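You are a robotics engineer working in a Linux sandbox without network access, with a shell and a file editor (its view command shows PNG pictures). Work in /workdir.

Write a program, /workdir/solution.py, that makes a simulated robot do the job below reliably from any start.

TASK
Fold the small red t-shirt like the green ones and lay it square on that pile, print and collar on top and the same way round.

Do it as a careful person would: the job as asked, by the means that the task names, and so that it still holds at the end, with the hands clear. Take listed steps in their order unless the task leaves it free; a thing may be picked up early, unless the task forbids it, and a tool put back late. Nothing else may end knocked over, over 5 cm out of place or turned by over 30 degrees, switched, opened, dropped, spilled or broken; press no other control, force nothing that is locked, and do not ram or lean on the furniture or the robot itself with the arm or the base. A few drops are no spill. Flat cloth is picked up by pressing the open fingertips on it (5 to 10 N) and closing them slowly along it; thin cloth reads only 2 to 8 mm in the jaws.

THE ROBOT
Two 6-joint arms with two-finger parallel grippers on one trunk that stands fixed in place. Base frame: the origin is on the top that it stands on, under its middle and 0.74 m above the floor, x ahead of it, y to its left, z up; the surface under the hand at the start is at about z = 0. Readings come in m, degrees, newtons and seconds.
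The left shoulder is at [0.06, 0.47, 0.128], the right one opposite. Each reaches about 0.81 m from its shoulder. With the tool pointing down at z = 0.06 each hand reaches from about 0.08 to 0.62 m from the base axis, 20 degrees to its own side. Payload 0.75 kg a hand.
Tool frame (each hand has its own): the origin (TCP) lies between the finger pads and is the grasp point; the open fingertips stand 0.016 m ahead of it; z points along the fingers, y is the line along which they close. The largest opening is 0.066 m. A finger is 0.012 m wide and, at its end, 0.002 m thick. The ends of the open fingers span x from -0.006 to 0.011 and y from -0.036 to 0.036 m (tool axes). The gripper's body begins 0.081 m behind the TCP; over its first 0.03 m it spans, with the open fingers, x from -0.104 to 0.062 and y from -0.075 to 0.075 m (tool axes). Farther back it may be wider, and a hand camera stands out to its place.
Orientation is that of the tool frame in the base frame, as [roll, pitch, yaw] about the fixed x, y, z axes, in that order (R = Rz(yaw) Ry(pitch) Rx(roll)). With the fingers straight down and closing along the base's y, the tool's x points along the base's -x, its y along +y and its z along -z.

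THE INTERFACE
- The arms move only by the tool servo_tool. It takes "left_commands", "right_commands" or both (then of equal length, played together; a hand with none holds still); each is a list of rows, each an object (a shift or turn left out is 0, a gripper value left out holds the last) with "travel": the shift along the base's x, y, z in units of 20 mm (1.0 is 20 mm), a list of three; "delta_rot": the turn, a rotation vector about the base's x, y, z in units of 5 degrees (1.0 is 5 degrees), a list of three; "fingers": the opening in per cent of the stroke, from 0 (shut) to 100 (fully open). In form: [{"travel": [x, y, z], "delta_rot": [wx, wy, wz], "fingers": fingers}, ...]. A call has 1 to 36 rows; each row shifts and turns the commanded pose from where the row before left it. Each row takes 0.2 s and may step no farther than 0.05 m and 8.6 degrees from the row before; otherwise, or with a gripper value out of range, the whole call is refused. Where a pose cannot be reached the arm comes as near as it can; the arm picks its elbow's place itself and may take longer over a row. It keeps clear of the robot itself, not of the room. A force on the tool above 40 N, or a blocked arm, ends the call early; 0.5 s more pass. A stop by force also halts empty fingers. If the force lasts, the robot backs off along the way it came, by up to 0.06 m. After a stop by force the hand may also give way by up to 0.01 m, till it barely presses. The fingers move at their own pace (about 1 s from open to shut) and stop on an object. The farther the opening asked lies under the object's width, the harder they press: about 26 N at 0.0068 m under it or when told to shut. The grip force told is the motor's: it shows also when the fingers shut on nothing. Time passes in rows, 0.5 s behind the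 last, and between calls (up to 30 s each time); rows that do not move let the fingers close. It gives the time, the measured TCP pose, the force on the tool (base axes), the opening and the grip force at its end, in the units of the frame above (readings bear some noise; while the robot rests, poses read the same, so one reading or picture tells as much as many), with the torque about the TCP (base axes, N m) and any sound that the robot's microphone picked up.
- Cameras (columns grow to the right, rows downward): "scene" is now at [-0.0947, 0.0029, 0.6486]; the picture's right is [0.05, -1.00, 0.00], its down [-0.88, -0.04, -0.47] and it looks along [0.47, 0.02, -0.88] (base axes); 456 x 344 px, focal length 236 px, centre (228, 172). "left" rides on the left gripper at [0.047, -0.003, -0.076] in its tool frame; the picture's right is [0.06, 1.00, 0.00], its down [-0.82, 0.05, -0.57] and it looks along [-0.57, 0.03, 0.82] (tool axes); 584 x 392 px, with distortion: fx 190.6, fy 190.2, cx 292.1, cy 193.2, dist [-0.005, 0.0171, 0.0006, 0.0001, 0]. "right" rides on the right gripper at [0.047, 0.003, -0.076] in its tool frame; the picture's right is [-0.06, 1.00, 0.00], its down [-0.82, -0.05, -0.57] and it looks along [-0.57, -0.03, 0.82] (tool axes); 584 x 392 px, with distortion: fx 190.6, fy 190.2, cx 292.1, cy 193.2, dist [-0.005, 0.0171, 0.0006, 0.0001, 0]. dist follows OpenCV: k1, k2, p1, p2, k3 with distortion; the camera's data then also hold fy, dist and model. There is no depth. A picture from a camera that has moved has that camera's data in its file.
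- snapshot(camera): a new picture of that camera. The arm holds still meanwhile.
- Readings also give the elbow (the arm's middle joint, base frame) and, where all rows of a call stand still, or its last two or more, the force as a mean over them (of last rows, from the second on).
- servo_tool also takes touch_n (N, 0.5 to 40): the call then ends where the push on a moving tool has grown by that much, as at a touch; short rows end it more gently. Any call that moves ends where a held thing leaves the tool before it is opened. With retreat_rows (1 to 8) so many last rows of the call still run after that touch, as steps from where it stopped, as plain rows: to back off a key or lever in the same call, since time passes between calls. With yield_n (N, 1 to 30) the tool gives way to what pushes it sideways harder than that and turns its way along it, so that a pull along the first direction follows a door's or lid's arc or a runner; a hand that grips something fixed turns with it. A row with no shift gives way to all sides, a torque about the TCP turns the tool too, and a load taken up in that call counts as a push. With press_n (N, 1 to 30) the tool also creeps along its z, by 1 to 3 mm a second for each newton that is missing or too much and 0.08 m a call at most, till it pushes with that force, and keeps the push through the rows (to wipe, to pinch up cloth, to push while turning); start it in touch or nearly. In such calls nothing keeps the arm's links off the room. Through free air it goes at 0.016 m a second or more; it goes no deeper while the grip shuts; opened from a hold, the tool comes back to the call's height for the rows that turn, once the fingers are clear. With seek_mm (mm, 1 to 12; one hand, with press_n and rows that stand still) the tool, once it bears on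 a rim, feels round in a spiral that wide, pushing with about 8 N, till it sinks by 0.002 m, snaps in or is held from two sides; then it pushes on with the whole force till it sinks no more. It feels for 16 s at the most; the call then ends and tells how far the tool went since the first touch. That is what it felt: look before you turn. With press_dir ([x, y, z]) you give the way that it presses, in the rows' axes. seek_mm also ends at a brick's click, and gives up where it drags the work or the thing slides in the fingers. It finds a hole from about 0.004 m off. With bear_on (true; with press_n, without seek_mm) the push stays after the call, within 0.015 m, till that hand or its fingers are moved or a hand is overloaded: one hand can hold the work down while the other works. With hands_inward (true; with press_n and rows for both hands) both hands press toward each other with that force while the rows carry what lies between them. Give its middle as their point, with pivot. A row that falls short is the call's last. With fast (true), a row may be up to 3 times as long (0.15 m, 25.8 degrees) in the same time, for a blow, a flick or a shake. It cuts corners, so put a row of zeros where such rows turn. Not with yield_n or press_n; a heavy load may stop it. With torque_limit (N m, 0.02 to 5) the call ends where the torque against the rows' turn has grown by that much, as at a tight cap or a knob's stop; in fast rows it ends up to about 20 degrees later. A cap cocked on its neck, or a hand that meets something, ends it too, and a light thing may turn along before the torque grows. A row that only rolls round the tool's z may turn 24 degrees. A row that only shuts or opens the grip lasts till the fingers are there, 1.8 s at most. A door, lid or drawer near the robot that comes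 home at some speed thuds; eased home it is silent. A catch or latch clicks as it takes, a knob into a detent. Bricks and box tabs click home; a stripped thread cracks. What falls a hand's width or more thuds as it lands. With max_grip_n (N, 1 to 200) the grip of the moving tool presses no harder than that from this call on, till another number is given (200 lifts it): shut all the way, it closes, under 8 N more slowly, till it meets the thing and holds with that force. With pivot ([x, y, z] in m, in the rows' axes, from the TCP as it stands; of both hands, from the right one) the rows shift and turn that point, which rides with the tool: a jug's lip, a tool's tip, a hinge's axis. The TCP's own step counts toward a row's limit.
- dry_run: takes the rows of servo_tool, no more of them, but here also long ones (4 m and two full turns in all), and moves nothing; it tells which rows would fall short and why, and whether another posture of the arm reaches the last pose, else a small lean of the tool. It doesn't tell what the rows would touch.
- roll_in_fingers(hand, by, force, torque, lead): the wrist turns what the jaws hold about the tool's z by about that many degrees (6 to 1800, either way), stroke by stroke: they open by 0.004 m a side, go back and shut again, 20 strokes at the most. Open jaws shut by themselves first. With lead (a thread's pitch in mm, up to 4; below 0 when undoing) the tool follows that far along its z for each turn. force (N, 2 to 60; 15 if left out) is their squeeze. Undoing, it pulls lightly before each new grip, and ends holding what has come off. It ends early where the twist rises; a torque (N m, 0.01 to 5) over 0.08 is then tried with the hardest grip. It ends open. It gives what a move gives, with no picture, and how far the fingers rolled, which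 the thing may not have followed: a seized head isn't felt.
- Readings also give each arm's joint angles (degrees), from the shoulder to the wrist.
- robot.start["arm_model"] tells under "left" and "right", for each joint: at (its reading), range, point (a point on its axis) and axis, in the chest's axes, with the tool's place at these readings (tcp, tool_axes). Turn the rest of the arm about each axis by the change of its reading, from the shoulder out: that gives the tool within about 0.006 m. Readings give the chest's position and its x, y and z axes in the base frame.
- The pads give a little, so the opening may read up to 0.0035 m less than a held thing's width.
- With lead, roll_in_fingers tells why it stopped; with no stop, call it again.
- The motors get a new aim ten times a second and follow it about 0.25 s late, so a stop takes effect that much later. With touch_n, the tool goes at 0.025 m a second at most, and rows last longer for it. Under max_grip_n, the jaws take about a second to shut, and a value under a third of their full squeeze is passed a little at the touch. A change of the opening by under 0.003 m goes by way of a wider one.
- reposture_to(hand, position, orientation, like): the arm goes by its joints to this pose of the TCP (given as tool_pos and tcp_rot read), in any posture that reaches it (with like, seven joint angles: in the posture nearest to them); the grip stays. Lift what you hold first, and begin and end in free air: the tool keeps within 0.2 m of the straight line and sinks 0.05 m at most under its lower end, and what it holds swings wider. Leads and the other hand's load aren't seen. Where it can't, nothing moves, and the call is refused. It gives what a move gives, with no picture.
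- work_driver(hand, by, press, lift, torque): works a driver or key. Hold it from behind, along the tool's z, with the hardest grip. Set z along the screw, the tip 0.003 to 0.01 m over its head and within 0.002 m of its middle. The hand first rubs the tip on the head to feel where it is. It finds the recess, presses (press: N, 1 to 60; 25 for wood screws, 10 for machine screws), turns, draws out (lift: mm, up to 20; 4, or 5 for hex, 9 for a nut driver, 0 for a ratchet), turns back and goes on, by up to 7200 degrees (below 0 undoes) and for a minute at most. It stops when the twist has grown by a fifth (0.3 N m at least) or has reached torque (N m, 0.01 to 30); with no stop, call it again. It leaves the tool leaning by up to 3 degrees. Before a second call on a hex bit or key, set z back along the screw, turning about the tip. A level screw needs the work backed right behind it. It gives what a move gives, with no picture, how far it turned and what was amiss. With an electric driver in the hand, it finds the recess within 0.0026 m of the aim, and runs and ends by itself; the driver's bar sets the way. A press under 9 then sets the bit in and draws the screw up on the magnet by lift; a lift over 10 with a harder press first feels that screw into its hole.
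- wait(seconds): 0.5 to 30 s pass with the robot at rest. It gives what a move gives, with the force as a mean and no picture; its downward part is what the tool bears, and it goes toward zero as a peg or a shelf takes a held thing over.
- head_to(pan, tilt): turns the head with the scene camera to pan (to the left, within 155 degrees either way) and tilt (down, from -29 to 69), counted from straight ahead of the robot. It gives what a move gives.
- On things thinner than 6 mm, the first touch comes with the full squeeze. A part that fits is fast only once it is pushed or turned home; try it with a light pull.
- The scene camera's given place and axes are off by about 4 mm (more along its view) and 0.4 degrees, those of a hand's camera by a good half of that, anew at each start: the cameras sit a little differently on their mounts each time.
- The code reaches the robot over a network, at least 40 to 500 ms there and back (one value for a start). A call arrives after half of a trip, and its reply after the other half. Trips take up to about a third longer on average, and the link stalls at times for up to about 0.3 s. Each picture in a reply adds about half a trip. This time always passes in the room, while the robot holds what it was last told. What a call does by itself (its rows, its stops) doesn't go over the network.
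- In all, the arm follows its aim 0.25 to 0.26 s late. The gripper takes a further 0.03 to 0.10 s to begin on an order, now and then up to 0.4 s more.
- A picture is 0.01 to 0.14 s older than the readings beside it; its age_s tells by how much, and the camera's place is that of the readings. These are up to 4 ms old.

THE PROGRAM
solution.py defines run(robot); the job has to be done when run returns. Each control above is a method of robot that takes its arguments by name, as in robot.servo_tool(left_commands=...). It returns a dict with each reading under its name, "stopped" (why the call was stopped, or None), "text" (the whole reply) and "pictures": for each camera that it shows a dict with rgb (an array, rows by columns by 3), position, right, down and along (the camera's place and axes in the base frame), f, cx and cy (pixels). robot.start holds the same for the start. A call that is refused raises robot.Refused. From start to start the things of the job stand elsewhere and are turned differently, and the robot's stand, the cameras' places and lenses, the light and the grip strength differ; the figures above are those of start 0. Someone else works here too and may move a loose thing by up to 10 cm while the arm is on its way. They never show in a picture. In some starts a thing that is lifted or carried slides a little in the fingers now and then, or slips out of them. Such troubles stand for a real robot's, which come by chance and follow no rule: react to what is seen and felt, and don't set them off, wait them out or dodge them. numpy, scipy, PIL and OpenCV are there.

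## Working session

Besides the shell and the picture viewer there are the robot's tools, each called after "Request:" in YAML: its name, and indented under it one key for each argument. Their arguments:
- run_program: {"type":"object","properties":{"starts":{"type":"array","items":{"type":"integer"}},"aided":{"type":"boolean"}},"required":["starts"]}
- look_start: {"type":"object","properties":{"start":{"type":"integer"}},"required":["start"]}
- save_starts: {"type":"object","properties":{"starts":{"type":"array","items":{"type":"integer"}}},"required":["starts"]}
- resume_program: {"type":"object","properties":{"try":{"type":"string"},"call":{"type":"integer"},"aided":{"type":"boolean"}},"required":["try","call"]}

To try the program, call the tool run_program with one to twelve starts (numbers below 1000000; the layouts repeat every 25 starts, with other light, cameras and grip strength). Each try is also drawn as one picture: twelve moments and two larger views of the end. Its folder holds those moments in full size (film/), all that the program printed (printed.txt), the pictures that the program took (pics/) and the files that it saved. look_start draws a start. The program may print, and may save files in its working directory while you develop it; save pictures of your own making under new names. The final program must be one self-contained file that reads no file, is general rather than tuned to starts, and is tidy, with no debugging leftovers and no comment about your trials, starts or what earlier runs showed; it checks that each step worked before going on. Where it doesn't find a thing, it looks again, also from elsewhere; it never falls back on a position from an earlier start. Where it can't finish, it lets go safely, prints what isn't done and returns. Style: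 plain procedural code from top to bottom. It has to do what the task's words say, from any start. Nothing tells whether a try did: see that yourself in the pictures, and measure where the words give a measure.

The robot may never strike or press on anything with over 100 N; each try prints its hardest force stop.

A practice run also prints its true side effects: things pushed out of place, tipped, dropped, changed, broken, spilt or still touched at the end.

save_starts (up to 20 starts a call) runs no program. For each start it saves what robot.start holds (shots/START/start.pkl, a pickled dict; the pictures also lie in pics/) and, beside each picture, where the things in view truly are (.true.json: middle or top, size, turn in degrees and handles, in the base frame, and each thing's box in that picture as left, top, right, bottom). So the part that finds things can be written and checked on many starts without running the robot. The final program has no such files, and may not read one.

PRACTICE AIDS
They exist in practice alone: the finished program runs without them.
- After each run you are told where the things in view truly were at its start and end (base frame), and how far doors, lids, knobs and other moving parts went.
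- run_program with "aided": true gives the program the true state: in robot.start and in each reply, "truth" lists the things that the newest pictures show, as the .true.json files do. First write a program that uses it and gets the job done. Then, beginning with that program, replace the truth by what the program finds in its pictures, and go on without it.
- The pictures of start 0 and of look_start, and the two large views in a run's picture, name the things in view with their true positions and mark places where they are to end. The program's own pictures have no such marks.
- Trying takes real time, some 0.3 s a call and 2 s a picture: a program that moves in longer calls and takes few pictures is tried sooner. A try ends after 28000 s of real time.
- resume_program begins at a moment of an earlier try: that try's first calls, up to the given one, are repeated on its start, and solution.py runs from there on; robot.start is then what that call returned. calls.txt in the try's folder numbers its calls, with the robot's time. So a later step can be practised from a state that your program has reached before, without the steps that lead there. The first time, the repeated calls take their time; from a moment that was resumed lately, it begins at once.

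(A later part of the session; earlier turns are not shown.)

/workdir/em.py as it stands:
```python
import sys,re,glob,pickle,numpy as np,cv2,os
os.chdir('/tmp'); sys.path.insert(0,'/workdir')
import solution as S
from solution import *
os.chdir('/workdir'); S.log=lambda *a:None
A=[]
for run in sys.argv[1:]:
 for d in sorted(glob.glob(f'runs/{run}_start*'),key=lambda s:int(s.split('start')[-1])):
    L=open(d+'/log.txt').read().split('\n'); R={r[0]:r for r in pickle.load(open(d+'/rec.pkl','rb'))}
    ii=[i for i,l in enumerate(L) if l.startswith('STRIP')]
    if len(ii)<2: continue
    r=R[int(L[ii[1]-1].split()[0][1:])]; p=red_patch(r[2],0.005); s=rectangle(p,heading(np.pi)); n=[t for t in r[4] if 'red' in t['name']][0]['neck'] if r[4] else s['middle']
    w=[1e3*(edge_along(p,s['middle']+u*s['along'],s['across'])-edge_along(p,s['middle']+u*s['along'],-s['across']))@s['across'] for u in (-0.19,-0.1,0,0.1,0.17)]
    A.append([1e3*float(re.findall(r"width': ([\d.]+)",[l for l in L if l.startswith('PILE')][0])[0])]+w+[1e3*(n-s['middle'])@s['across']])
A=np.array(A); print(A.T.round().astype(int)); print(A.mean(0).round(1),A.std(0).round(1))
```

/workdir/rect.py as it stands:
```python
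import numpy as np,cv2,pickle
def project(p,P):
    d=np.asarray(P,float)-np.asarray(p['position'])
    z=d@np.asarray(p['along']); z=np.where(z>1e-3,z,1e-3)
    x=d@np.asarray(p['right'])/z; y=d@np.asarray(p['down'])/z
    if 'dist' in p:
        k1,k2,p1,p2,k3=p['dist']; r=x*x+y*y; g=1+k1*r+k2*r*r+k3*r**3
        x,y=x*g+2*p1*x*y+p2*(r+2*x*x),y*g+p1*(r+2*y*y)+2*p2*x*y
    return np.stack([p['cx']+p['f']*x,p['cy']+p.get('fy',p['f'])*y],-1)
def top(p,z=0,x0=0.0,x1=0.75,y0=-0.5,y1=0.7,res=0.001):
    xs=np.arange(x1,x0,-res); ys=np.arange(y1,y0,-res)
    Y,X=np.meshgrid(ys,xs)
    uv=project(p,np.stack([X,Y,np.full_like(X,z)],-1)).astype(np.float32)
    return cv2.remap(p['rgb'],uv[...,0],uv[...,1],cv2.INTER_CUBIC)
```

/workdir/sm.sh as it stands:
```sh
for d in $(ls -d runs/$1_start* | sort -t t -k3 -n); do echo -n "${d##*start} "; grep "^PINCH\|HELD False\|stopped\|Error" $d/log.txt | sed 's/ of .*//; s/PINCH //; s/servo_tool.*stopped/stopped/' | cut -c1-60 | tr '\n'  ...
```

Request:
run_program:
  starts: [75,76,77,78,79,80,81,82,83,84,85,86]
  aided: true

```text
start 75: the program ran to its end; ended at 216 s after 143 calls; force stops 0; side effects: none; picture: runs/018_start75/film.png
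truly, at the start (base frame, m): small red t-shirt middle [0.392, -0.041, 0.002], its own corners (two of the hem, then the upper outer ends) [[0.232, -0.277, 0.002], [0.117, 0.035, 0.002], [0.412, 0.236, 0.003], [0.587, -0.238, 0.003]], the middle of its top edge [0.582, 0.029, 0.002], 100% lying open; folded green t-shirt middle [0.414, 0.424, 0.031], turned -108.0 degrees; folded green t-shirt middle [0.423, 0.425, 0.01], turned -110.0 degrees
truly, at the end (base frame, m): small red t-shirt middle [0.397, 0.431, 0.053], its own corners (two of the hem, then the upper outer ends) [[0.519, 0.434, 0.063], [0.49, 0.346, 0.057], [0.417, 0.47, 0.056], [0.35, 0.405, 0.047]], the middle of its top edge [0.499, 0.413, 0.05], 30% lying open; folded green t-shirt middle [0.413, 0.424, 0.031], turned -108.0 degrees; folded green t-shirt middle [0.423, 0.425, 0.01], turned -110.0 degrees; blue work shorts middle [0.325, -0.528, 0.027], its own corners (two of the hem, then the upper outer ends) [[0.363, -0.485, 0.002], [0.236, -0.49, 0.001], [0.296, -0.487, 0.013], [0.325, -0.439, 0.001]], the middle of its top edge [0.184, -0.504, 0.034], 24% lying open; brown sample box right back ear middle [0.351, 0.679, 0.002], turned to 0.0 degrees (shut 90.0, open 0.0); brown sample box right lid wing middle [0.448, 0.69, 0.002], turned to 0.0 degrees (shut 90.0, open 0.0); brown sample box right side middle [0.253, 0.679, 0.002], turned to 0.0 degrees (shut 90.0, open 0.0)
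truly, parts that move: brown sample box right back ear turns from 90 (shut) to 0 (open) degrees: 0 at the start, 0 to 0 on the way, 0 at the end; brown sample box right lid wing turns from 90 (shut) to 0 (open) degrees: 0 at the start, 0 to 0 on the way, 0 at the end; brown sample box right side turns from 90 (shut) to 0 (open) degrees: 0 at the start, 0 to 0 on the way, 0 at the end; brown sample box lid turns from 90 (shut) to 0 (open) degrees: 0 at the start, 0 to 0 on the way, 0 at the end; brown sample box back wall turns from 90 (shut) to 0 (open) degrees: -0 at the start, -0 to -0 on the way, -0 at the end; brown sample box lid flap turns from 90 (shut) to 0 (open) degrees: 0 at the start, 0 to 0 on the way, 0 at the end; brown sample box right front ear turns from 90 (shut) to 0 (open) degrees: -0 at the start, -0 to -0 on the way, -0 at the end; brown sample box front wall turns from 90 (shut) to 0 (open) degrees: -0 at the start, -0 to -0 on the way, -0 at the end

start 76: the program ran to its end; ended at 246 s after 159 calls; force stops 0; side effects: none; picture: runs/018_start76/film.png
truly, at the start (base frame, m): small red t-shirt middle [0.382, -0.046, 0.002], its own corners (two of the hem, then the upper outer ends) [[0.13, -0.18, 0.002], [0.175, 0.15, 0.002], [0.53, 0.189, 0.003], [0.462, -0.311, 0.003]], the middle of its top edge [0.583, -0.073, 0.002], 100% lying open; folded green t-shirt middle [0.315, 0.426, 0.031], turned -99.0 degrees; folded green t-shirt middle [0.324, 0.423, 0.01], turned -102.0 degrees; blue work shorts middle [0.325, -0.528, 0.027], its own corners (two of the hem, then the upper outer ends) [[0.363, -0.485, 0.002], [0.236, -0.49, 0.001], [0.295, -0.488, 0.013], [0.325, -0.439, 0.001]], the middle of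 its top edge [0.184, -0.504, 0.034], 24% lying open
truly, at the end (base frame, m): small red t-shirt middle [0.307, 0.428, 0.052], its own corners (two of the hem, then the upper outer ends) [[0.425, 0.479, 0.057], [0.415, 0.392, 0.057], [0.339, 0.476, 0.05], [0.324, 0.387, 0.06]], the middle of its top edge [0.409, 0.425, 0.047], 28% lying open; folded green t-shirt middle [0.315, 0.426, 0.031], turned -99.0 degrees; folded green t-shirt middle [0.324, 0.423, 0.01], turned -102.0 degrees; blue work shorts middle [0.325, -0.528, 0.027], its own corners (two of the hem, then the upper outer ends) [[0.363, -0.485, 0.002], [0.236, -0.49, 0.001], [0.295, -0.488, 0.013], [0.325, -0.439, 0.001]], the middle of its top edge [0.184, -0.504, 0.034], 24% lying open; brown sample box right back ear middle [0.352, 0.679, 0.002], turned to 0.0 degrees (shut 90.0, open 0.0); brown sample box right lid wing middle [0.449, 0.689, 0.002], turned to 0.0 degrees (shut 90.0, open 0.0); brown sample box right side middle [0.253, 0.679, 0.002], turned to 0.0 degrees (shut 90.0, open 0.0)
truly, parts that move: brown sample box right back ear turns from 90 (shut) to 0 (open) degrees: 0 at the start, 0 to 0 on the way, 0 at the end; brown sample box right lid wing turns from 90 (shut) to 0 (open) degrees: 0 at the start, 0 to 0 on the way, 0 at the end; brown sample box right side turns from 90 (shut) to 0 (open) degrees: 0 at the start, 0 to 0 on the way, 0 at the end; brown sample box right front ear turns from 90 (shut) to 0 (open) degrees: -0 at the start, -0 to -0 on the way, -0 at the end; brown sample box back wall turns from 90 (shut) to 0 (open) degrees: -0 at the start, -0 to -0 on the way, -0 at the end; brown sample box lid turns from 90 (shut) to 0 (open) degrees: 0 at the start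, 0 to 0 on the way, 0 at the end; brown sample box front wall turns from 90 (shut) to 0 (open) degrees: -0 at the start, -0 to -0 on the way, -0 at the end; brown sample box inner wall turns from 90 (shut) to 0 (open) degrees: -0 at the start, -0 to -0 on the way, -0 at the end

start 77: the program ran to its end; ended at 212 s after 134 calls; force stops 0; side effects: none; picture: runs/018_start77/film.png
truly, at the start (base frame, m): small red t-shirt middle [0.38, -0.025, 0.002], its own corners (two of the hem, then the upper outer ends) [[0.152, -0.197, 0.002], [0.145, 0.136, 0.002], [0.489, 0.23, 0.003], [0.5, -0.275, 0.003]], the middle of its top edge [0.583, -0.02, 0.002], 100% lying open; folded green t-shirt middle [0.303, 0.406, 0.031], turned -87.0 degrees; folded green t-shirt middle [0.314, 0.412, 0.01], turned -89.0 degrees
truly, at the end (base frame, m): small red t-shirt middle [0.277, 0.402, 0.054], its own corners (two of the hem, then the upper outer ends) [[0.391, 0.451, 0.056], [0.388, 0.402, 0.054], [0.214, 0.409, 0.047], [0.29, 0.364, 0.066]], the middle of its top edge [0.384, 0.408, 0.051], 27% lying open; folded green t-shirt middle [0.302, 0.406, 0.031], turned -87.0 degrees; blue work shorts middle [0.325, -0.528, 0.027], its own corners (two of the hem, then the upper outer ends) [[0.363, -0.485, 0.002], [0.236, -0.49, 0.001], [0.295, -0.488, 0.013], [0.325, -0.439, 0.001]], the middle of its top edge [0.184, -0.504, 0.034], 24% lying open; folded green t-shirt middle [0.314, 0.412, 0.01], turned -89.0 degrees; brown sample box right back ear middle [0.352, 0.679, 0.002], turned to 0.0 degrees (shut 90.0, open 0.0); brown sample box right lid wing middle [0.449, 0.689, 0.002], turned to 0.0 degrees (shut 90.0, open 0.0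); brown sample box right side middle [0.253, 0.679, 0.002], turned to 0.0 degrees (shut 90.0, open 0.0)
truly, parts that move: brown sample box right back ear turns from 90 (shut) to 0 (open) degrees: 0 at the start, 0 to 0 on the way, 0 at the end; brown sample box right lid wing turns from 90 (shut) to 0 (open) degrees: 0 at the start, 0 to 0 on the way, 0 at the end; brown sample box right side turns from 90 (shut) to 0 (open) degrees: 0 at the start, 0 to 0 on the way, 0 at the end; brown sample box right front ear turns from 90 (shut) to 0 (open) degrees: -0 at the start, -0 to -0 on the way, -0 at the end; brown sample box back wall turns from 90 (shut) to 0 (open) degrees: -0 at the start, -0 to -0 on the way, -0 at the end; brown sample box lid turns from 90 (shut) to 0 (open) degrees: 0 at the start, 0 to 0 on the way, 0 at the end; brown sample box front wall turns from 90 (shut) to 0 (open) degrees: -0 at the start, -0 to -0 on the way, -0 at the end; brown sample box wall top turns from 90 (shut) to 0 (open) degrees: -0 at the start, -0 to -0 on the way, -0 at the end

start 78: the program ran to its end; ended at 195 s after 127 calls; force stops 0; side effects: none; picture: runs/018_start78/film.png
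truly, at the start (base frame, m): small red t-shirt middle [0.416, 0.153, 0.002], its own corners (two of the hem, then the upper outer ends) [[0.175, 0.001, 0.002], [0.195, 0.333, 0.002], [0.546, 0.397, 0.003], [0.515, -0.106, 0.003]], the middle of its top edge [0.619, 0.14, 0.002], 100% lying open; blue work shorts middle [0.325, -0.328, 0.027], its own corners (two of the hem, then the upper outer ends) [[0.363, -0.285, 0.002], [0.236, -0.29, 0.001], [0.295, -0.288, 0.013], [0.325, -0.239, 0.001]], the middle of its top edge [0.184, -0.304, 0.034], 24% lying open; folded green t-shirt middle [0.29, 0.603, 0.031], turned -78.0 degrees; folded green t-shirt middle [0.3, 0.616, 0.01], turned -80.0 degrees
truly, at the end (base frame, m): small red t-shirt middle [0.269, 0.598, 0.052], its own corners (two of the hem, then the upper outer ends) [[0.365, 0.67, 0.054], [0.38, 0.568, 0.049], [0.283, 0.641, 0.051], [0.261, 0.556, 0.046]], the middle of its top edge [0.377, 0.621, 0.049], 29% lying open; blue work shorts middle [0.325, -0.328, 0.027], its own corners (two of the hem, then the upper outer ends) [[0.363, -0.285, 0.002], [0.236, -0.29, 0.001], [0.295, -0.288, 0.013], [0.325, -0.239, 0.001]], the middle of its top edge [0.184, -0.304, 0.034], 24% lying open; folded green t-shirt middle [0.289, 0.604, 0.031], turned -77.0 degrees; folded green t-shirt middle [0.3, 0.616, 0.01], turned -80.0 degrees
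truly, parts that move: brown sample box right lid wing turns from 90 (shut) to 0 (open) degrees: 0 at the start, 0 to 0 on the way, 0 at the end; brown sample box right back ear turns from 90 (shut) to 0 (open) degrees: 0 at the start, 0 to 0 on the way, 0 at the end; brown sample box right side turns from 90 (shut) to 0 (open) degrees: 0 at the start, 0 to 0 on the way, 0 at the end; brown sample box right front ear turns from 90 (shut) to 0 (open) degrees: -0 at the start, -0 to -0 on the way, -0 at the end; brown sample box back wall turns from 90 (shut) to 0 (open) degrees: -0 at the start, -0 to -0 on the way, -0 at the end; brown sample box lid turns from 90 (shut) to 0 (open) degrees: 0 at the start, 0 to 0 on the way, 0 at the end; brown sample box front wall turns from 90 (shut) to 0 (open) degrees: -0 at the start, -0 to -0 on the way, -0 at the end; brown sample box inner wall turns from 90 (shut) to 0 (open) degrees: -0 at the start, -0 to -0 on the way, -0 at the end

start 79: the program ran to its end; ended at 208 s after 127 calls; force stops 0; side effects: none; picture: runs/018_start79/film.png
truly, at the start (base frame, m): small red t-shirt middle [0.422, 0.155, 0.002], its own corners (two of the hem, then the upper outer ends) [[0.214, -0.04, 0.002], [0.171, 0.29, 0.002], [0.503, 0.42, 0.003], [0.568, -0.08, 0.003]], the middle of its top edge [0.623, 0.182, 0.002], 100% lying open; folded green t-shirt middle [0.26, 0.639, 0.031], turned -102.0 degrees; blue work shorts middle [0.325, -0.328, 0.027], its own corners (two of the hem, then the upper outer ends) [[0.363, -0.285, 0.002], [0.236, -0.29, 0.001], [0.296, -0.287, 0.013], [0.325, -0.239, 0.001]], the middle of its top edge [0.184, -0.304, 0.034], 24% lying open; folded green t-shirt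 middle [0.27, 0.637, 0.01], turned -104.0 degrees
truly, at the end (base frame, m): small red t-shirt middle [0.249, 0.638, 0.054], its own corners (two of the hem, then the upper outer ends) [[0.357, 0.661, 0.052], [0.349, 0.577, 0.052], [0.257, 0.667, 0.054], [0.226, 0.615, 0.047]], the middle of its top edge [0.367, 0.642, 0.049], 28% lying open; blue work shorts middle [0.325, -0.328, 0.027], its own corners (two of the hem, then the upper outer ends) [[0.363, -0.285, 0.002], [0.236, -0.29, 0.001], [0.296, -0.287, 0.013], [0.325, -0.239, 0.001]], the middle of its top edge [0.184, -0.304, 0.034], 24% lying open; folded green t-shirt middle [0.26, 0.639, 0.031], turned -102.0 degrees; folded green t-shirt middle [0.27, 0.637, 0.01], turned -104.0 degrees
truly, parts that move: brown sample box right back ear turns from 90 (shut) to 0 (open) degrees: 0 at the start, 0 to 0 on the way, 0 at the end; brown sample box right lid wing turns from 90 (shut) to 0 (open) degrees: 0 at the start, 0 to 0 on the way, 0 at the end; brown sample box right side turns from 90 (shut) to 0 (open) degrees: 0 at the start, 0 to 0 on the way, 0 at the end; brown sample box right front ear turns from 90 (shut) to 0 (open) degrees: -0 at the start, -0 to -0 on the way, -0 at the end; brown sample box back wall turns from 90 (shut) to 0 (open) degrees: -0 at the start, -0 to -0 on the way, -0 at the end; brown sample box lid turns from 90 (shut) to 0 (open) degrees: 0 at the start, 0 to 0 on the way, 0 at the end; brown sample box inner wall turns from 90 (shut) to 0 (open) degrees: -0 at the start, -0 to -0 on the way, -0 at the end; brown sample box front wall turns from 90 (shut) to 0 (open) degrees: -0 at the start, -0 to -0 on the way, -0 at the end

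start 80: the program ran to its end; ended at 325 s after 204 calls; force stops 0; side effects: none; picture: runs/018_start80/film.png
truly, at the start (base frame, m): small red t-shirt middle [0.412, 0.048, 0.002], its own corners (two of the hem, then the upper outer ends) [[0.149, -0.062, 0.002], [0.224, 0.262, 0.002], [0.58, 0.268, 0.003], [0.467, -0.224, 0.003]], the middle of its top edge [0.61, 0.002, 0.002], 100% lying open; folded green t-shirt middle [0.295, 0.535, 0.031], turned -79.0 degrees; folded green t-shirt middle [0.306, 0.547, 0.01], turned -82.0 degrees; blue work shorts middle [0.325, -0.428, 0.027], its own corners (two of the hem, then the upper outer ends) [[0.363, -0.385, 0.002], [0.236, -0.39, 0.001], [0.296, -0.387, 0.013], [0.325, -0.339, 0.001]], the middle of its top edge [0.184, -0.404, 0.034], 24% lying open
truly, at the end (base frame, m): small red t-shirt middle [0.283, 0.532, 0.052], its own corners (two of the hem, then the upper outer ends) [[0.353, 0.579, 0.05], [0.376, 0.496, 0.051], [0.306, 0.57, 0.06], [0.343, 0.493, 0.05]], the middle of its top edge [0.402, 0.548, 0.043], 29% lying open; blue work shorts middle [0.325, -0.428, 0.027], its own corners (two of the hem, then the upper outer ends) [[0.363, -0.385, 0.002], [0.236, -0.39, 0.001], [0.296, -0.387, 0.013], [0.325, -0.339, 0.001]], the middle of its top edge [0.184, -0.404, 0.034], 24% lying open; folded green t-shirt middle [0.295, 0.535, 0.031], turned -79.0 degrees; folded green t-shirt middle [0.306, 0.547, 0.01], turned -82.0 degrees
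truly, parts that move: brown sample box right lid wing turns from 90 (shut) to 0 (open) degrees: 0 at the start, 0 to 0 on the way, 0 at the end; brown sample box right back ear turns from 90 (shut) to 0 (open) degrees: 0 at the start, 0 to 0 on the way, 0 at the end; brown sample box right side turns from 90 (shut) to 0 (open) degrees: 0 at the start, 0 to 0 on the way, 0 at the end; brown sample box right front ear turns from 90 (shut) to 0 (open) degrees: -0 at the start, -0 to -0 on the way, -0 at the end; brown sample box lid turns from 90 (shut) to 0 (open) degrees: 0 at the start, 0 to 0 on the way, 0 at the end; brown sample box back wall turns from 90 (shut) to 0 (open) degrees: -0 at the start, -0 to -0 on the way, -0 at the end; brown sample box front wall turns from 90 (shut) to 0 (open) degrees: -0 at the start, -0 to -0 on the way, -0 at the end; brown sample box wall top turns from 90 (shut) to 0 (open) degrees: -0 at the start, -0 to -0 on the way, -0 at the end

start 81: the program ran to its end; ended at 233 s after 163 calls; force stops 0; side effects: none; picture: runs/018_start81/film.png
truly, at the start (base frame, m): small red t-shirt middle [0.414, -0.04, 0.002], its own corners (two of the hem, then the upper outer ends) [[0.219, -0.248, 0.002], [0.155, 0.079, 0.002], [0.478, 0.23, 0.003], [0.575, -0.265, 0.003]], the middle of its top edge [0.613, -0.001, 0.002], 100% lying open; folded green t-shirt middle [0.316, 0.422, 0.031], turned -94.0 degrees; folded green t-shirt middle [0.326, 0.421, 0.01], turned -97.0 degrees; blue work shorts middle [0.325, -0.528, 0.027], its own corners (two of the hem, then the upper outer ends) [[0.363, -0.485, 0.002], [0.236, -0.49, 0.001], [0.296, -0.487, 0.013], [0.325, -0.439, 0.001]], the middle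 of its top edge [0.184, -0.504, 0.034], 24% lying open
truly, at the end (base frame, m): small red t-shirt middle [0.298, 0.422, 0.053], its own corners (two of the hem, then the upper outer ends) [[0.395, 0.43, 0.049], [0.383, 0.355, 0.051], [0.322, 0.461, 0.055], [0.291, 0.385, 0.046]], the middle of its top edge [0.414, 0.406, 0.043], 28% lying open; folded green t-shirt middle [0.316, 0.422, 0.031], turned -94.0 degrees; folded green t-shirt middle [0.326, 0.421, 0.01], turned -97.0 degrees; blue work shorts middle [0.325, -0.528, 0.027], its own corners (two of the hem, then the upper outer ends) [[0.363, -0.485, 0.002], [0.236, -0.49, 0.001], [0.296, -0.487, 0.013], [0.325, -0.439, 0.001]], the middle of its top edge [0.184, -0.504, 0.034], 24% lying open; brown sample box right back ear middle [0.351, 0.679, 0.002], turned to 0.0 degrees (shut 90.0, open 0.0); brown sample box right lid wing middle [0.448, 0.69, 0.002], turned to 0.0 degrees (shut 90.0, open 0.0); brown sample box right side middle [0.253, 0.679, 0.002], turned to 0.0 degrees (shut 90.0, open 0.0)
truly, parts that move: brown sample box right back ear turns from 90 (shut) to 0 (open) degrees: 0 at the start, 0 to 0 on the way, 0 at the end; brown sample box right lid wing turns from 90 (shut) to 0 (open) degrees: 0 at the start, 0 to 0 on the way, 0 at the end; brown sample box right side turns from 90 (shut) to 0 (open) degrees: 0 at the start, 0 to 0 on the way, 0 at the end; brown sample box right front ear turns from 90 (shut) to 0 (open) degrees: -0 at the start, -0 to -0 on the way, -0 at the end; brown sample box back wall turns from 90 (shut) to 0 (open) degrees: -0 at the start, -0 to -0 on the way, -0 at the end; brown sample box lid turns from 90 (shut) to 0 (open) degrees: 0 at the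 start, 0 to 0 on the way, 0 at the end; brown sample box front wall turns from 90 (shut) to 0 (open) degrees: -0 at the start, -0 to -0 on the way, -0 at the end; brown sample box inner wall turns from 90 (shut) to 0 (open) degrees: -0 at the start, -0 to -0 on the way, -0 at the end

start 82: the program ran to its end; ended at 265 s after 168 calls; force stops 0; side effects: none; picture: runs/018_start82/film.png
truly, at the start (base frame, m): small red t-shirt middle [0.439, 0.158, 0.002], its own corners (two of the hem, then the upper outer ends) [[0.227, -0.033, 0.002], [0.191, 0.298, 0.002], [0.526, 0.421, 0.003], [0.58, -0.081, 0.003]], the middle of its top edge [0.641, 0.18, 0.002], 100% lying open; blue work shorts middle [0.325, -0.328, 0.027], its own corners (two of the hem, then the upper outer ends) [[0.363, -0.285, 0.002], [0.236, -0.29, 0.001], [0.295, -0.288, 0.013], [0.325, -0.239, 0.001]], the middle of its top edge [0.184, -0.304, 0.034], 24% lying open; folded green t-shirt middle [0.294, 0.633, 0.031], turned -87.0 degrees
truly, at the end (base frame, m): small red t-shirt middle [0.277, 0.624, 0.053], its own corners (two of the hem, then the upper outer ends) [[0.387, 0.642, 0.051], [0.385, 0.587, 0.057], [0.295, 0.676, 0.056], [0.235, 0.593, 0.052]], the middle of its top edge [0.382, 0.631, 0.048], 27% lying open; blue work shorts middle [0.325, -0.328, 0.027], its own corners (two of the hem, then the upper outer ends) [[0.363, -0.285, 0.002], [0.236, -0.29, 0.001], [0.295, -0.288, 0.013], [0.325, -0.239, 0.001]], the middle of its top edge [0.184, -0.304, 0.034], 24% lying open; folded green t-shirt middle [0.294, 0.633, 0.031], turned -87.0 degrees; folded green t-shirt middle [0.306, 0.639, 0.01], turned -89.0 degrees
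truly, parts that move: brown sample box right lid wing turns from 90 (shut) to 0 (open) degrees: 0 at the start, 0 to 0 on the way, 0 at the end; brown sample box right back ear turns from 90 (shut) to 0 (open) degrees: 0 at the start, 0 to 0 on the way, 0 at the end; brown sample box right side turns from 90 (shut) to 0 (open) degrees: 0 at the start, 0 to 0 on the way, 0 at the end; brown sample box right front ear turns from 90 (shut) to 0 (open) degrees: -0 at the start, -0 to -0 on the way, -0 at the end; brown sample box back wall turns from 90 (shut) to 0 (open) degrees: -0 at the start, -0 to -0 on the way, -0 at the end; brown sample box lid turns from 90 (shut) to 0 (open) degrees: 0 at the start, 0 to 0 on the way, 0 at the end; brown sample box front wall turns from 90 (shut) to 0 (open) degrees: -0 at the start, -0 to -0 on the way, -0 at the end; brown sample box inner wall turns from 90 (shut) to 0 (open) degrees: -0 at the start, -0 to -0 on the way, -0 at the end

start 83: the program ran to its end; ended at 208 s after 124 calls; force stops 0; side effects: none; picture: runs/018_start83/film.png
truly, at the start (base frame, m): small red t-shirt middle [0.417, 0.003, 0.002], its own corners (two of the hem, then the upper outer ends) [[0.24, -0.221, 0.002], [0.149, 0.1, 0.002], [0.459, 0.277, 0.003], [0.596, -0.209, 0.003]], the middle of its top edge [0.612, 0.058, 0.002], 100% lying open; folded green t-shirt middle [0.298, 0.4, 0.031], turned -120.0 degrees; folded green t-shirt middle [0.307, 0.403, 0.01], turned -122.0 degrees; blue work shorts middle [0.325, -0.528, 0.027], its own corners (two of the hem, then the upper outer ends) [[0.363, -0.485, 0.002], [0.236, -0.49, 0.001], [0.296, -0.487, 0.013], [0.325, -0.439, 0.001]], the middle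 of its top edge [0.184, -0.504, 0.034], 24% lying open
truly, at the end (base frame, m): small red t-shirt middle [0.286, 0.403, 0.054], its own corners (two of the hem, then the upper outer ends) [[0.391, 0.398, 0.058], [0.367, 0.314, 0.056], [0.252, 0.451, 0.047], [0.272, 0.375, 0.052]], the middle of its top edge [0.387, 0.343, 0.046], 28% lying open; folded green t-shirt middle [0.298, 0.4, 0.031], turned -120.0 degrees; blue work shorts middle [0.325, -0.528, 0.027], its own corners (two of the hem, then the upper outer ends) [[0.363, -0.485, 0.002], [0.236, -0.49, 0.001], [0.296, -0.487, 0.013], [0.325, -0.439, 0.001]], the middle of its top edge [0.184, -0.504, 0.034], 24% lying open; folded green t-shirt middle [0.307, 0.403, 0.01], turned -122.0 degrees; brown sample box right back ear middle [0.351, 0.679, 0.002], turned to 0.0 degrees (shut 90.0, open 0.0); brown sample box right lid wing middle [0.448, 0.69, 0.002], turned to 0.0 degrees (shut 90.0, open 0.0); brown sample box right side middle [0.253, 0.679, 0.002], turned to 0.0 degrees (shut 90.0, open 0.0)
truly, parts that move: brown sample box right back ear turns from 90 (shut) to 0 (open) degrees: 0 at the start, 0 to 0 on the way, 0 at the end; brown sample box right lid wing turns from 90 (shut) to 0 (open) degrees: 0 at the start, 0 to 0 on the way, 0 at the end; brown sample box right side turns from 90 (shut) to 0 (open) degrees: 0 at the start, 0 to 0 on the way, 0 at the end; brown sample box right front ear turns from 90 (shut) to 0 (open) degrees: -0 at the start, -0 to -0 on the way, -0 at the end; brown sample box back wall turns from 90 (shut) to 0 (open) degrees: -0 at the start, -0 to -0 on the way, -0 at the end; brown sample box front wall turns from 90 (shut) to 0 (open) degrees: -0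 at the start, -0 to -0 on the way, -0 at the end; brown sample box lid turns from 90 (shut) to 0 (open) degrees: 0 at the start, 0 to 0 on the way, 0 at the end; brown sample box inner wall turns from 90 (shut) to 0 (open) degrees: -0 at the start, -0 to -0 on the way, -0 at the end

start 84: the program ran to its end; ended at 188 s after 127 calls; force stops 0; side effects: none; picture: runs/018_start84/film.png
truly, at the start (base frame, m): small red t-shirt middle [0.341, -0.077, 0.002], its own corners (two of the hem, then the upper outer ends) [[0.103, -0.235, 0.002], [0.116, 0.098, 0.002], [0.464, 0.17, 0.002], [0.446, -0.334, 0.003]], the middle of its top edge [0.544, -0.085, 0.002], 100% lying open; folded green t-shirt middle [0.304, 0.318, 0.031], turned -92.0 degrees; folded green t-shirt middle [0.314, 0.319, 0.01], turned -94.0 degrees
truly, at the end (base frame, m): small red t-shirt middle [0.291, 0.316, 0.052], its own corners (two of the hem, then the upper outer ends) [[0.39, 0.36, 0.053], [0.383, 0.29, 0.054], [0.33, 0.366, 0.05], [0.319, 0.275, 0.056]], the middle of its top edge [0.406, 0.32, 0.043], 28% lying open; folded green t-shirt middle [0.304, 0.318, 0.031], turned -92.0 degrees; blue work shorts middle [0.325, -0.578, 0.027], its own corners (two of the hem, then the upper outer ends) [[0.363, -0.535, 0.002], [0.236, -0.54, 0.001], [0.296, -0.537, 0.013], [0.325, -0.489, 0.001]], the middle of its top edge [0.184, -0.554, 0.034], 24% lying open; brown sample box right back ear middle [0.351, 0.629, 0.002], turned to 0.0 degrees (shut 90.0, open 0.0); brown sample box right lid wing middle [0.448, 0.64, 0.002], turned to 0.0 degrees (shut 90.0, open 0.0); brown sample box right side middle [0.253, 0.629, 0.002], turned to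 0.0 degrees (shut 90.0, open 0.0); brown sample box right front ear middle [0.153, 0.629, 0.002], turned to -0.0 degrees (shut 90.0, open 0.0)
truly, parts that move: brown sample box right back ear turns from 90 (shut) to 0 (open) degrees: 0 at the start, 0 to 0 on the way, 0 at the end; brown sample box right lid wing turns from 90 (shut) to 0 (open) degrees: 0 at the start, 0 to 0 on the way, 0 at the end; brown sample box right side turns from 90 (shut) to 0 (open) degrees: 0 at the start, 0 to 0 on the way, 0 at the end; brown sample box right front ear turns from 90 (shut) to 0 (open) degrees: -0 at the start, -0 to -0 on the way, -0 at the end; brown sample box back wall turns from 90 (shut) to 0 (open) degrees: -0 at the start, -0 to -0 on the way, -0 at the end; brown sample box front wall turns from 90 (shut) to 0 (open) degrees: -0 at the start, -0 to -0 on the way, -0 at the end; brown sample box lid turns from 90 (shut) to 0 (open) degrees: 0 at the start, 0 to 0 on the way, 0 at the end; brown sample box wall top turns from 90 (shut) to 0 (open) degrees: -0 at the start, -0 to -0 on the way, -0 at the end

start 85: the program ran to its end; ended at 233 s after 130 calls; force stops 0; side effects: none; picture: runs/018_start85/film.png
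truly, at the start (base frame, m): small red t-shirt middle [0.341, -0.033, 0.002], its own corners (two of the hem, then the upper outer ends) [[0.148, -0.243, 0.002], [0.08, 0.083, 0.002], [0.402, 0.238, 0.003], [0.505, -0.256, 0.003]], the middle of its top edge [0.539, 0.009, 0.002], 100% lying open; folded green t-shirt middle [0.371, 0.443, 0.031], turned -82.0 degrees; folded green t-shirt middle [0.382, 0.453, 0.01], turned -85.0 degrees; blue work shorts middle [0.325, -0.528, 0.027], its own corners (two of the hem, then the upper outer ends) [[0.363, -0.485, 0.002], [0.236, -0.49, 0.001], [0.296, -0.487, 0.013], [0.325, -0.439, 0.001]], the middle of its top edge [0.184, -0.504, 0.034], 24% lying open
truly, at the end (base frame, m): small red t-shirt middle [0.353, 0.433, 0.053], its own corners (two of the hem, then the upper outer ends) [[0.446, 0.493, 0.052], [0.451, 0.391, 0.054], [0.323, 0.459, 0.047], [0.353, 0.402, 0.051]], the middle of its top edge [0.476, 0.449, 0.043], 29% lying open; folded green t-shirt middle [0.371, 0.443, 0.031], turned -82.0 degrees; folded green t-shirt middle [0.382, 0.453, 0.01], turned -85.0 degrees; blue work shorts middle [0.325, -0.528, 0.027], its own corners (two of the hem, then the upper outer ends) [[0.363, -0.485, 0.002], [0.236, -0.49, 0.001], [0.296, -0.487, 0.013], [0.325, -0.439, 0.001]], the middle of its top edge [0.184, -0.504, 0.034], 24% lying open; brown sample box right back ear middle [0.351, 0.679, 0.002], turned to 0.0 degrees (shut 90.0, open 0.0); brown sample box right lid wing middle [0.448, 0.69, 0.002], turned to 0.0 degrees (shut 90.0, open 0.0); brown sample box right side middle [0.253, 0.679, 0.002], turned to 0.0 degrees (shut 90.0, open 0.0)
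truly, parts that move: brown sample box right back ear turns from 90 (shut) to 0 (open) degrees: 0 at the start, 0 to 0 on the way, 0 at the end; brown sample box right lid wing turns from 90 (shut) to 0 (open) degrees: 0 at the start, 0 to 0 on the way, 0 at the end; brown sample box right side turns from 90 (shut) to 0 (open) degrees: 0 at the start, 0 to 0 on the way, 0 at the end; brown sample box lid flap turns from 90 (shut) to 0 (open) degrees: 0 at the start, 0 to 0 on the way, 0 at the end; brown sample box lid turns from 90 (shut) to 0 (open) degrees: 0 at the start, 0 to 0 on the way, 0 at the end; brown sample box back wall turns from 90 (shut) to 0 (open) degrees: -0 at the start, -0 to -0 on the way, -0 at the end; brown sample box front wall turns from 90 (shut) to 0 (open) degrees: -0 at the start, -0 to -0 on the way, -0 at the end; brown sample box right front ear turns from 90 (shut) to 0 (open) degrees: -0 at the start, -0 to -0 on the way, -0 at the end

start 86: the program ran to its end; ended at 199 s after 128 calls; force stops 0; side effects: none; picture: runs/018_start86/film.png
truly, at the start (base frame, m): small red t-shirt middle [0.437, -0.019, 0.002], its own corners (two of the hem, then the upper outer ends) [[0.181, -0.145, 0.002], [0.236, 0.183, 0.002], [0.592, 0.211, 0.003], [0.509, -0.287, 0.003]], the middle of its top edge [0.637, -0.052, 0.002], 100% lying open; folded green t-shirt middle [0.376, 0.416, 0.031], turned -118.0 degrees; folded green t-shirt middle [0.385, 0.42, 0.01], turned -121.0 degrees; blue work shorts middle [0.325, -0.528, 0.027], its own corners (two of the hem, then the upper outer ends) [[0.363, -0.485, 0.002], [0.236, -0.49, 0.001], [0.295, -0.488, 0.013], [0.325, -0.439, 0.001]], the middle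 of its top edge [0.184, -0.504, 0.034], 24% lying open
truly, at the end (base frame, m): small red t-shirt middle [0.371, 0.418, 0.053], its own corners (two of the hem, then the upper outer ends) [[0.473, 0.409, 0.051], [0.432, 0.33, 0.05], [0.396, 0.428, 0.046], [0.373, 0.413, 0.054]], the middle of its top edge [0.473, 0.365, 0.041], 29% lying open; folded green t-shirt middle [0.373, 0.426, 0.031], turned -118.0 degrees; folded green t-shirt middle [0.385, 0.421, 0.01], turned -121.0 degrees; blue work shorts middle [0.325, -0.528, 0.027], its own corners (two of the hem, then the upper outer ends) [[0.363, -0.485, 0.002], [0.236, -0.49, 0.001], [0.295, -0.488, 0.013], [0.325, -0.439, 0.001]], the middle of its top edge [0.184, -0.504, 0.034], 24% lying open; brown sample box right back ear middle [0.352, 0.679, 0.002], turned to 0.0 degrees (shut 90.0, open 0.0); brown sample box right lid wing middle [0.449, 0.689, 0.002], turned to 0.0 degrees (shut 90.0, open 0.0); brown sample box right side middle [0.253, 0.679, 0.002], turned to 0.0 degrees (shut 90.0, open 0.0)
truly, parts that move: brown sample box right back ear turns from 90 (shut) to 0 (open) degrees: 0 at the start, 0 to 0 on the way, 0 at the end; brown sample box right lid wing turns from 90 (shut) to 0 (open) degrees: 0 at the start, 0 to 0 on the way, 0 at the end; brown sample box right side turns from 90 (shut) to 0 (open) degrees: 0 at the start, 0 to 0 on the way, 0 at the end; brown sample box right front ear turns from 90 (shut) to 0 (open) degrees: -0 at the start, -0 to -0 on the way, -0 at the end; brown sample box back wall turns from 90 (shut) to 0 (open) degrees: -0 at the start, -0 to -0 on the way, -0 at the end; brown sample box lid turns from 90 (shut) to 0 (open) degrees: 0 at the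 start, 0 to 0 on the way, 0 at the end; brown sample box lid flap turns from 90 (shut) to 0 (open) degrees: 0 at the start, 0 to 0 on the way, 0 at the end; brown sample box front wall turns from 90 (shut) to 0 (open) degrees: -0 at the start, -0 to -0 on the way, -0 at the end
```

```bash
cd /workdir && python3 ev.py 018 && sh sm.sh 018 && python3 em.py 018 && python3 gv.py 4 018 $(for s in $(seq 75 86); do echo $s:-1; done)
```

```text
s75 #96  ang  -5.3 L 204 W 184/200 skew  -3 neck 199,  4 hem 203, -8 top 38 z 12
s75 #138 ang -17.9 L 211 W 177/204 skew  -7 neck 195, 19 hem 207,-20 top 77 z 53 | dang  0.1 near   2   9 left  -9   5 right   3 -10 neck -29, 16
s76 #113 ang  -1.0 L 200 W 188/199 skew   6 neck 193, -4 hem 198, 19 top 39 z 12
s76 #154 ang  -3.4 L 203 W 186/194 skew   1 neck 192,  5 hem 202, 11 top 75 z 52 | dang  5.6 near   8  26 left -12  12 right  -9   7 neck -22, 14
s77 #79  ang   2.0 L 201 W 181/181 skew  -8 neck 196, -5 hem 193, 16 top 43 z 14
s77 #129 ang   6.7 L 210 W 181/178 skew   2 neck 195, -9 hem 202, 18 top 78 z 54 | dang  3.7 near  -3   6 left -10   2 right  -2  13 neck -33, -2
s78 #79  ang   0.4 L 197 W 187/196 skew  -4 neck 210, -2 hem 196,  6 top 40 z 13
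s78 #122 ang  10.7 L 203 W 184/206 skew  -3 neck 206,  7 hem 202, -1 top 76 z 52 | dang -2.3 near  -0  -5 left  -4  -2 right   1 -18 neck -25, -3
s79 #78  ang  -3.2 L 189 W 186/189 skew  10 neck 199, -1 hem 187, -9 top 39 z 14
s79 #122 ang  -2.5 L 193 W 183/196 skew   3 neck 203, 14 hem 190,-24 top 82 z 54 | dang  9.5 near   7  34 left -26  12 right -19   7 neck -10, 25
s80 #157 ang  -4.9 L 207 W 186/183 skew  -4 neck 224,  3 hem 178, -4 top 45 z 12
s80 #199 ang   8.6 L 207 W 180/186 skew  -2 neck 218,  1 hem 180, -5 top 78 z 52 | dang -2.4 near   7   1 left  -4 -11 right   4  -6 neck  -7, -8
s81 #116 ang  -5.8 L 192 W 183/172 skew  -7 neck 209,  4 hem 176, -6 top 48 z 14
s81 #158 ang -10.3 L 199 W 175/180 skew   1 neck 208, 11 hem 186,-18 top 81 z 53 | dang -6.3 near  15  -5 left  -5 -24 right  10 -14 neck -16, -9
s82 #112 ang   1.8 L 204 W 175/180 skew   2 neck 205,  2 hem 197, -8 top 45 z 13
s82 #163 ang  -1.4 L 210 W 172/182 skew  -1 neck 198, 13 hem 203,-16 top 74 z 53 | dang -4.4 near  10  -2 left -13 -24 right   4 -16 neck -27, -7
s83 #76  ang   1.5 L 188 W 176/196 skew  -2 neck 207, -9 hem 187,  8 top 49 z 14
s83 #119 ang -27.1 L 192 W 183/193 skew  -2 neck 201, -7 hem 188,  8 top 85 z 54 | dang  2.9 near  13  24 left -11   4 right  -5  -0 neck  -9, -5
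s84 #79  ang   4.4 L 201 W 176/172 skew   5 neck 215, -6 hem 188, 14 top 37 z 12
s84 #122 ang   2.1 L 201 W 172/181 skew  13 neck 212, -2 hem 192,  6 top 74 z 52 | dang  4.1 near   6   5 left -16   2 right   1  11 neck -13,  6
s85 #82  ang   1.9 L 186 W 195/199 skew -11 neck 212,  9 hem 179, -5 top 48 z 14
s85 #125 ang   3.2 L 190 W 193/199 skew  -8 neck 213,  9 hem 185, -5 top 84 z 53 | dang -4.8 near  10   2 left   2 -11 right  -2 -21 neck -10, -9
s86 #80  ang   4.9 L 194 W 181/186 skew   2 neck 213, -3 hem 184,  2 top 48 z 14
s86 #123 ang -28.6 L 195 W 179/185 skew  -1 neck 206,  5 hem 186, -6 top 83 z 53 | dang -0.6 near  26  24 left -15 -14 right  -4 -10 neck   2, -7
   GREEN MOVED [-0.003  0.01   0.   ] 0.0
75 [4.6, 3.4] [2.4, 2.0] [1.4, 1.3] [1.7, 1.7] [7.4] 
76 [3.0, 2.2] [2.4, 2.8] #65 stopped in row 6 (right hand): the held thing left the t [0.0, 2.0] [0.0, 2.6] #99 stopped in row 7 (right hand): the held thing left the t [1.7, 2.9] [7.5] 
77 [2.4, 2.1] [2.4, 2.2] [2.2, 2.4] [6.7] 
78 [6.5, 2.5] [2.2, 1.9] [5.3, 5.3] [6.2] 
79 [2.5, 3.2] [4.2, 2.1] [3.2, 2.5] [7.8] 
80 [2.3, 2.0] [2.3, 2.3] [4.3, 2.3] #71 stopped in row 4 (right hand): the held thing left the t HELD False [2.0, 0.8] #87 stopped in row 6 (left hand): the held thing left the to [2.3, 0.0] [3.5, 0.0] #123 stopped in row 6 (left hand): the held thing left the t [3.9, 2.3] #131 stopped in row 4 (right hand): the held thing left the  HELD False [3.9, 0.8] [3.9, 2.0] [6.6] 
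81 [2.7, 2.3] [3.8, 3.0] [2.3, 1.5] [2.3, 1.9] #89 stopped in row 6 (right hand): the held thing left the t HELD False [2.3, 0.0] [4.6, 3.0] [7.6] 
82 [3.4, 2.3] [2.1, 2.1] [4.2, 0.0] [2.3, 0.0] [2.1, 1.7] [7.0] 
83 [5.9, 5.6] [2.3, 3.4] [2.7, 2.1] [8.0] 
84 [2.4, 2.9] [5.3, 3.6] [5.5, 3.1] [7.7] 
85 [2.5, 2.3] [2.5, 2.3] [3.0, 3.0] [7.4] 
86 [3.7, 3.0] [2.2, 1.9] [2.2, 2.6] [8.9] 
[[180 173 176 181 178 179 180 175 177 177 175 178]
 [191 186 177 187 185 179 183 180 195 181 188 178]
 [189 187 184 187 190 181 185 179 189 181 194 182]
 [182 184 181 181 188 177 183 173 183 175 194 181]
 [184 182 185 181 186 180 183 173 184 177 194 188]
 [183 181 187 179 183 178 183 173 182 177 194 187]
 [-10  13  13  -1  -6  -2   2   4  -3  -3   0  -1]]
[177.4 184.2 185.7 181.8 183.1 182.2   0.5] [2.3 5.3 4.3 5.4 5.1 5.2 6.6]
```

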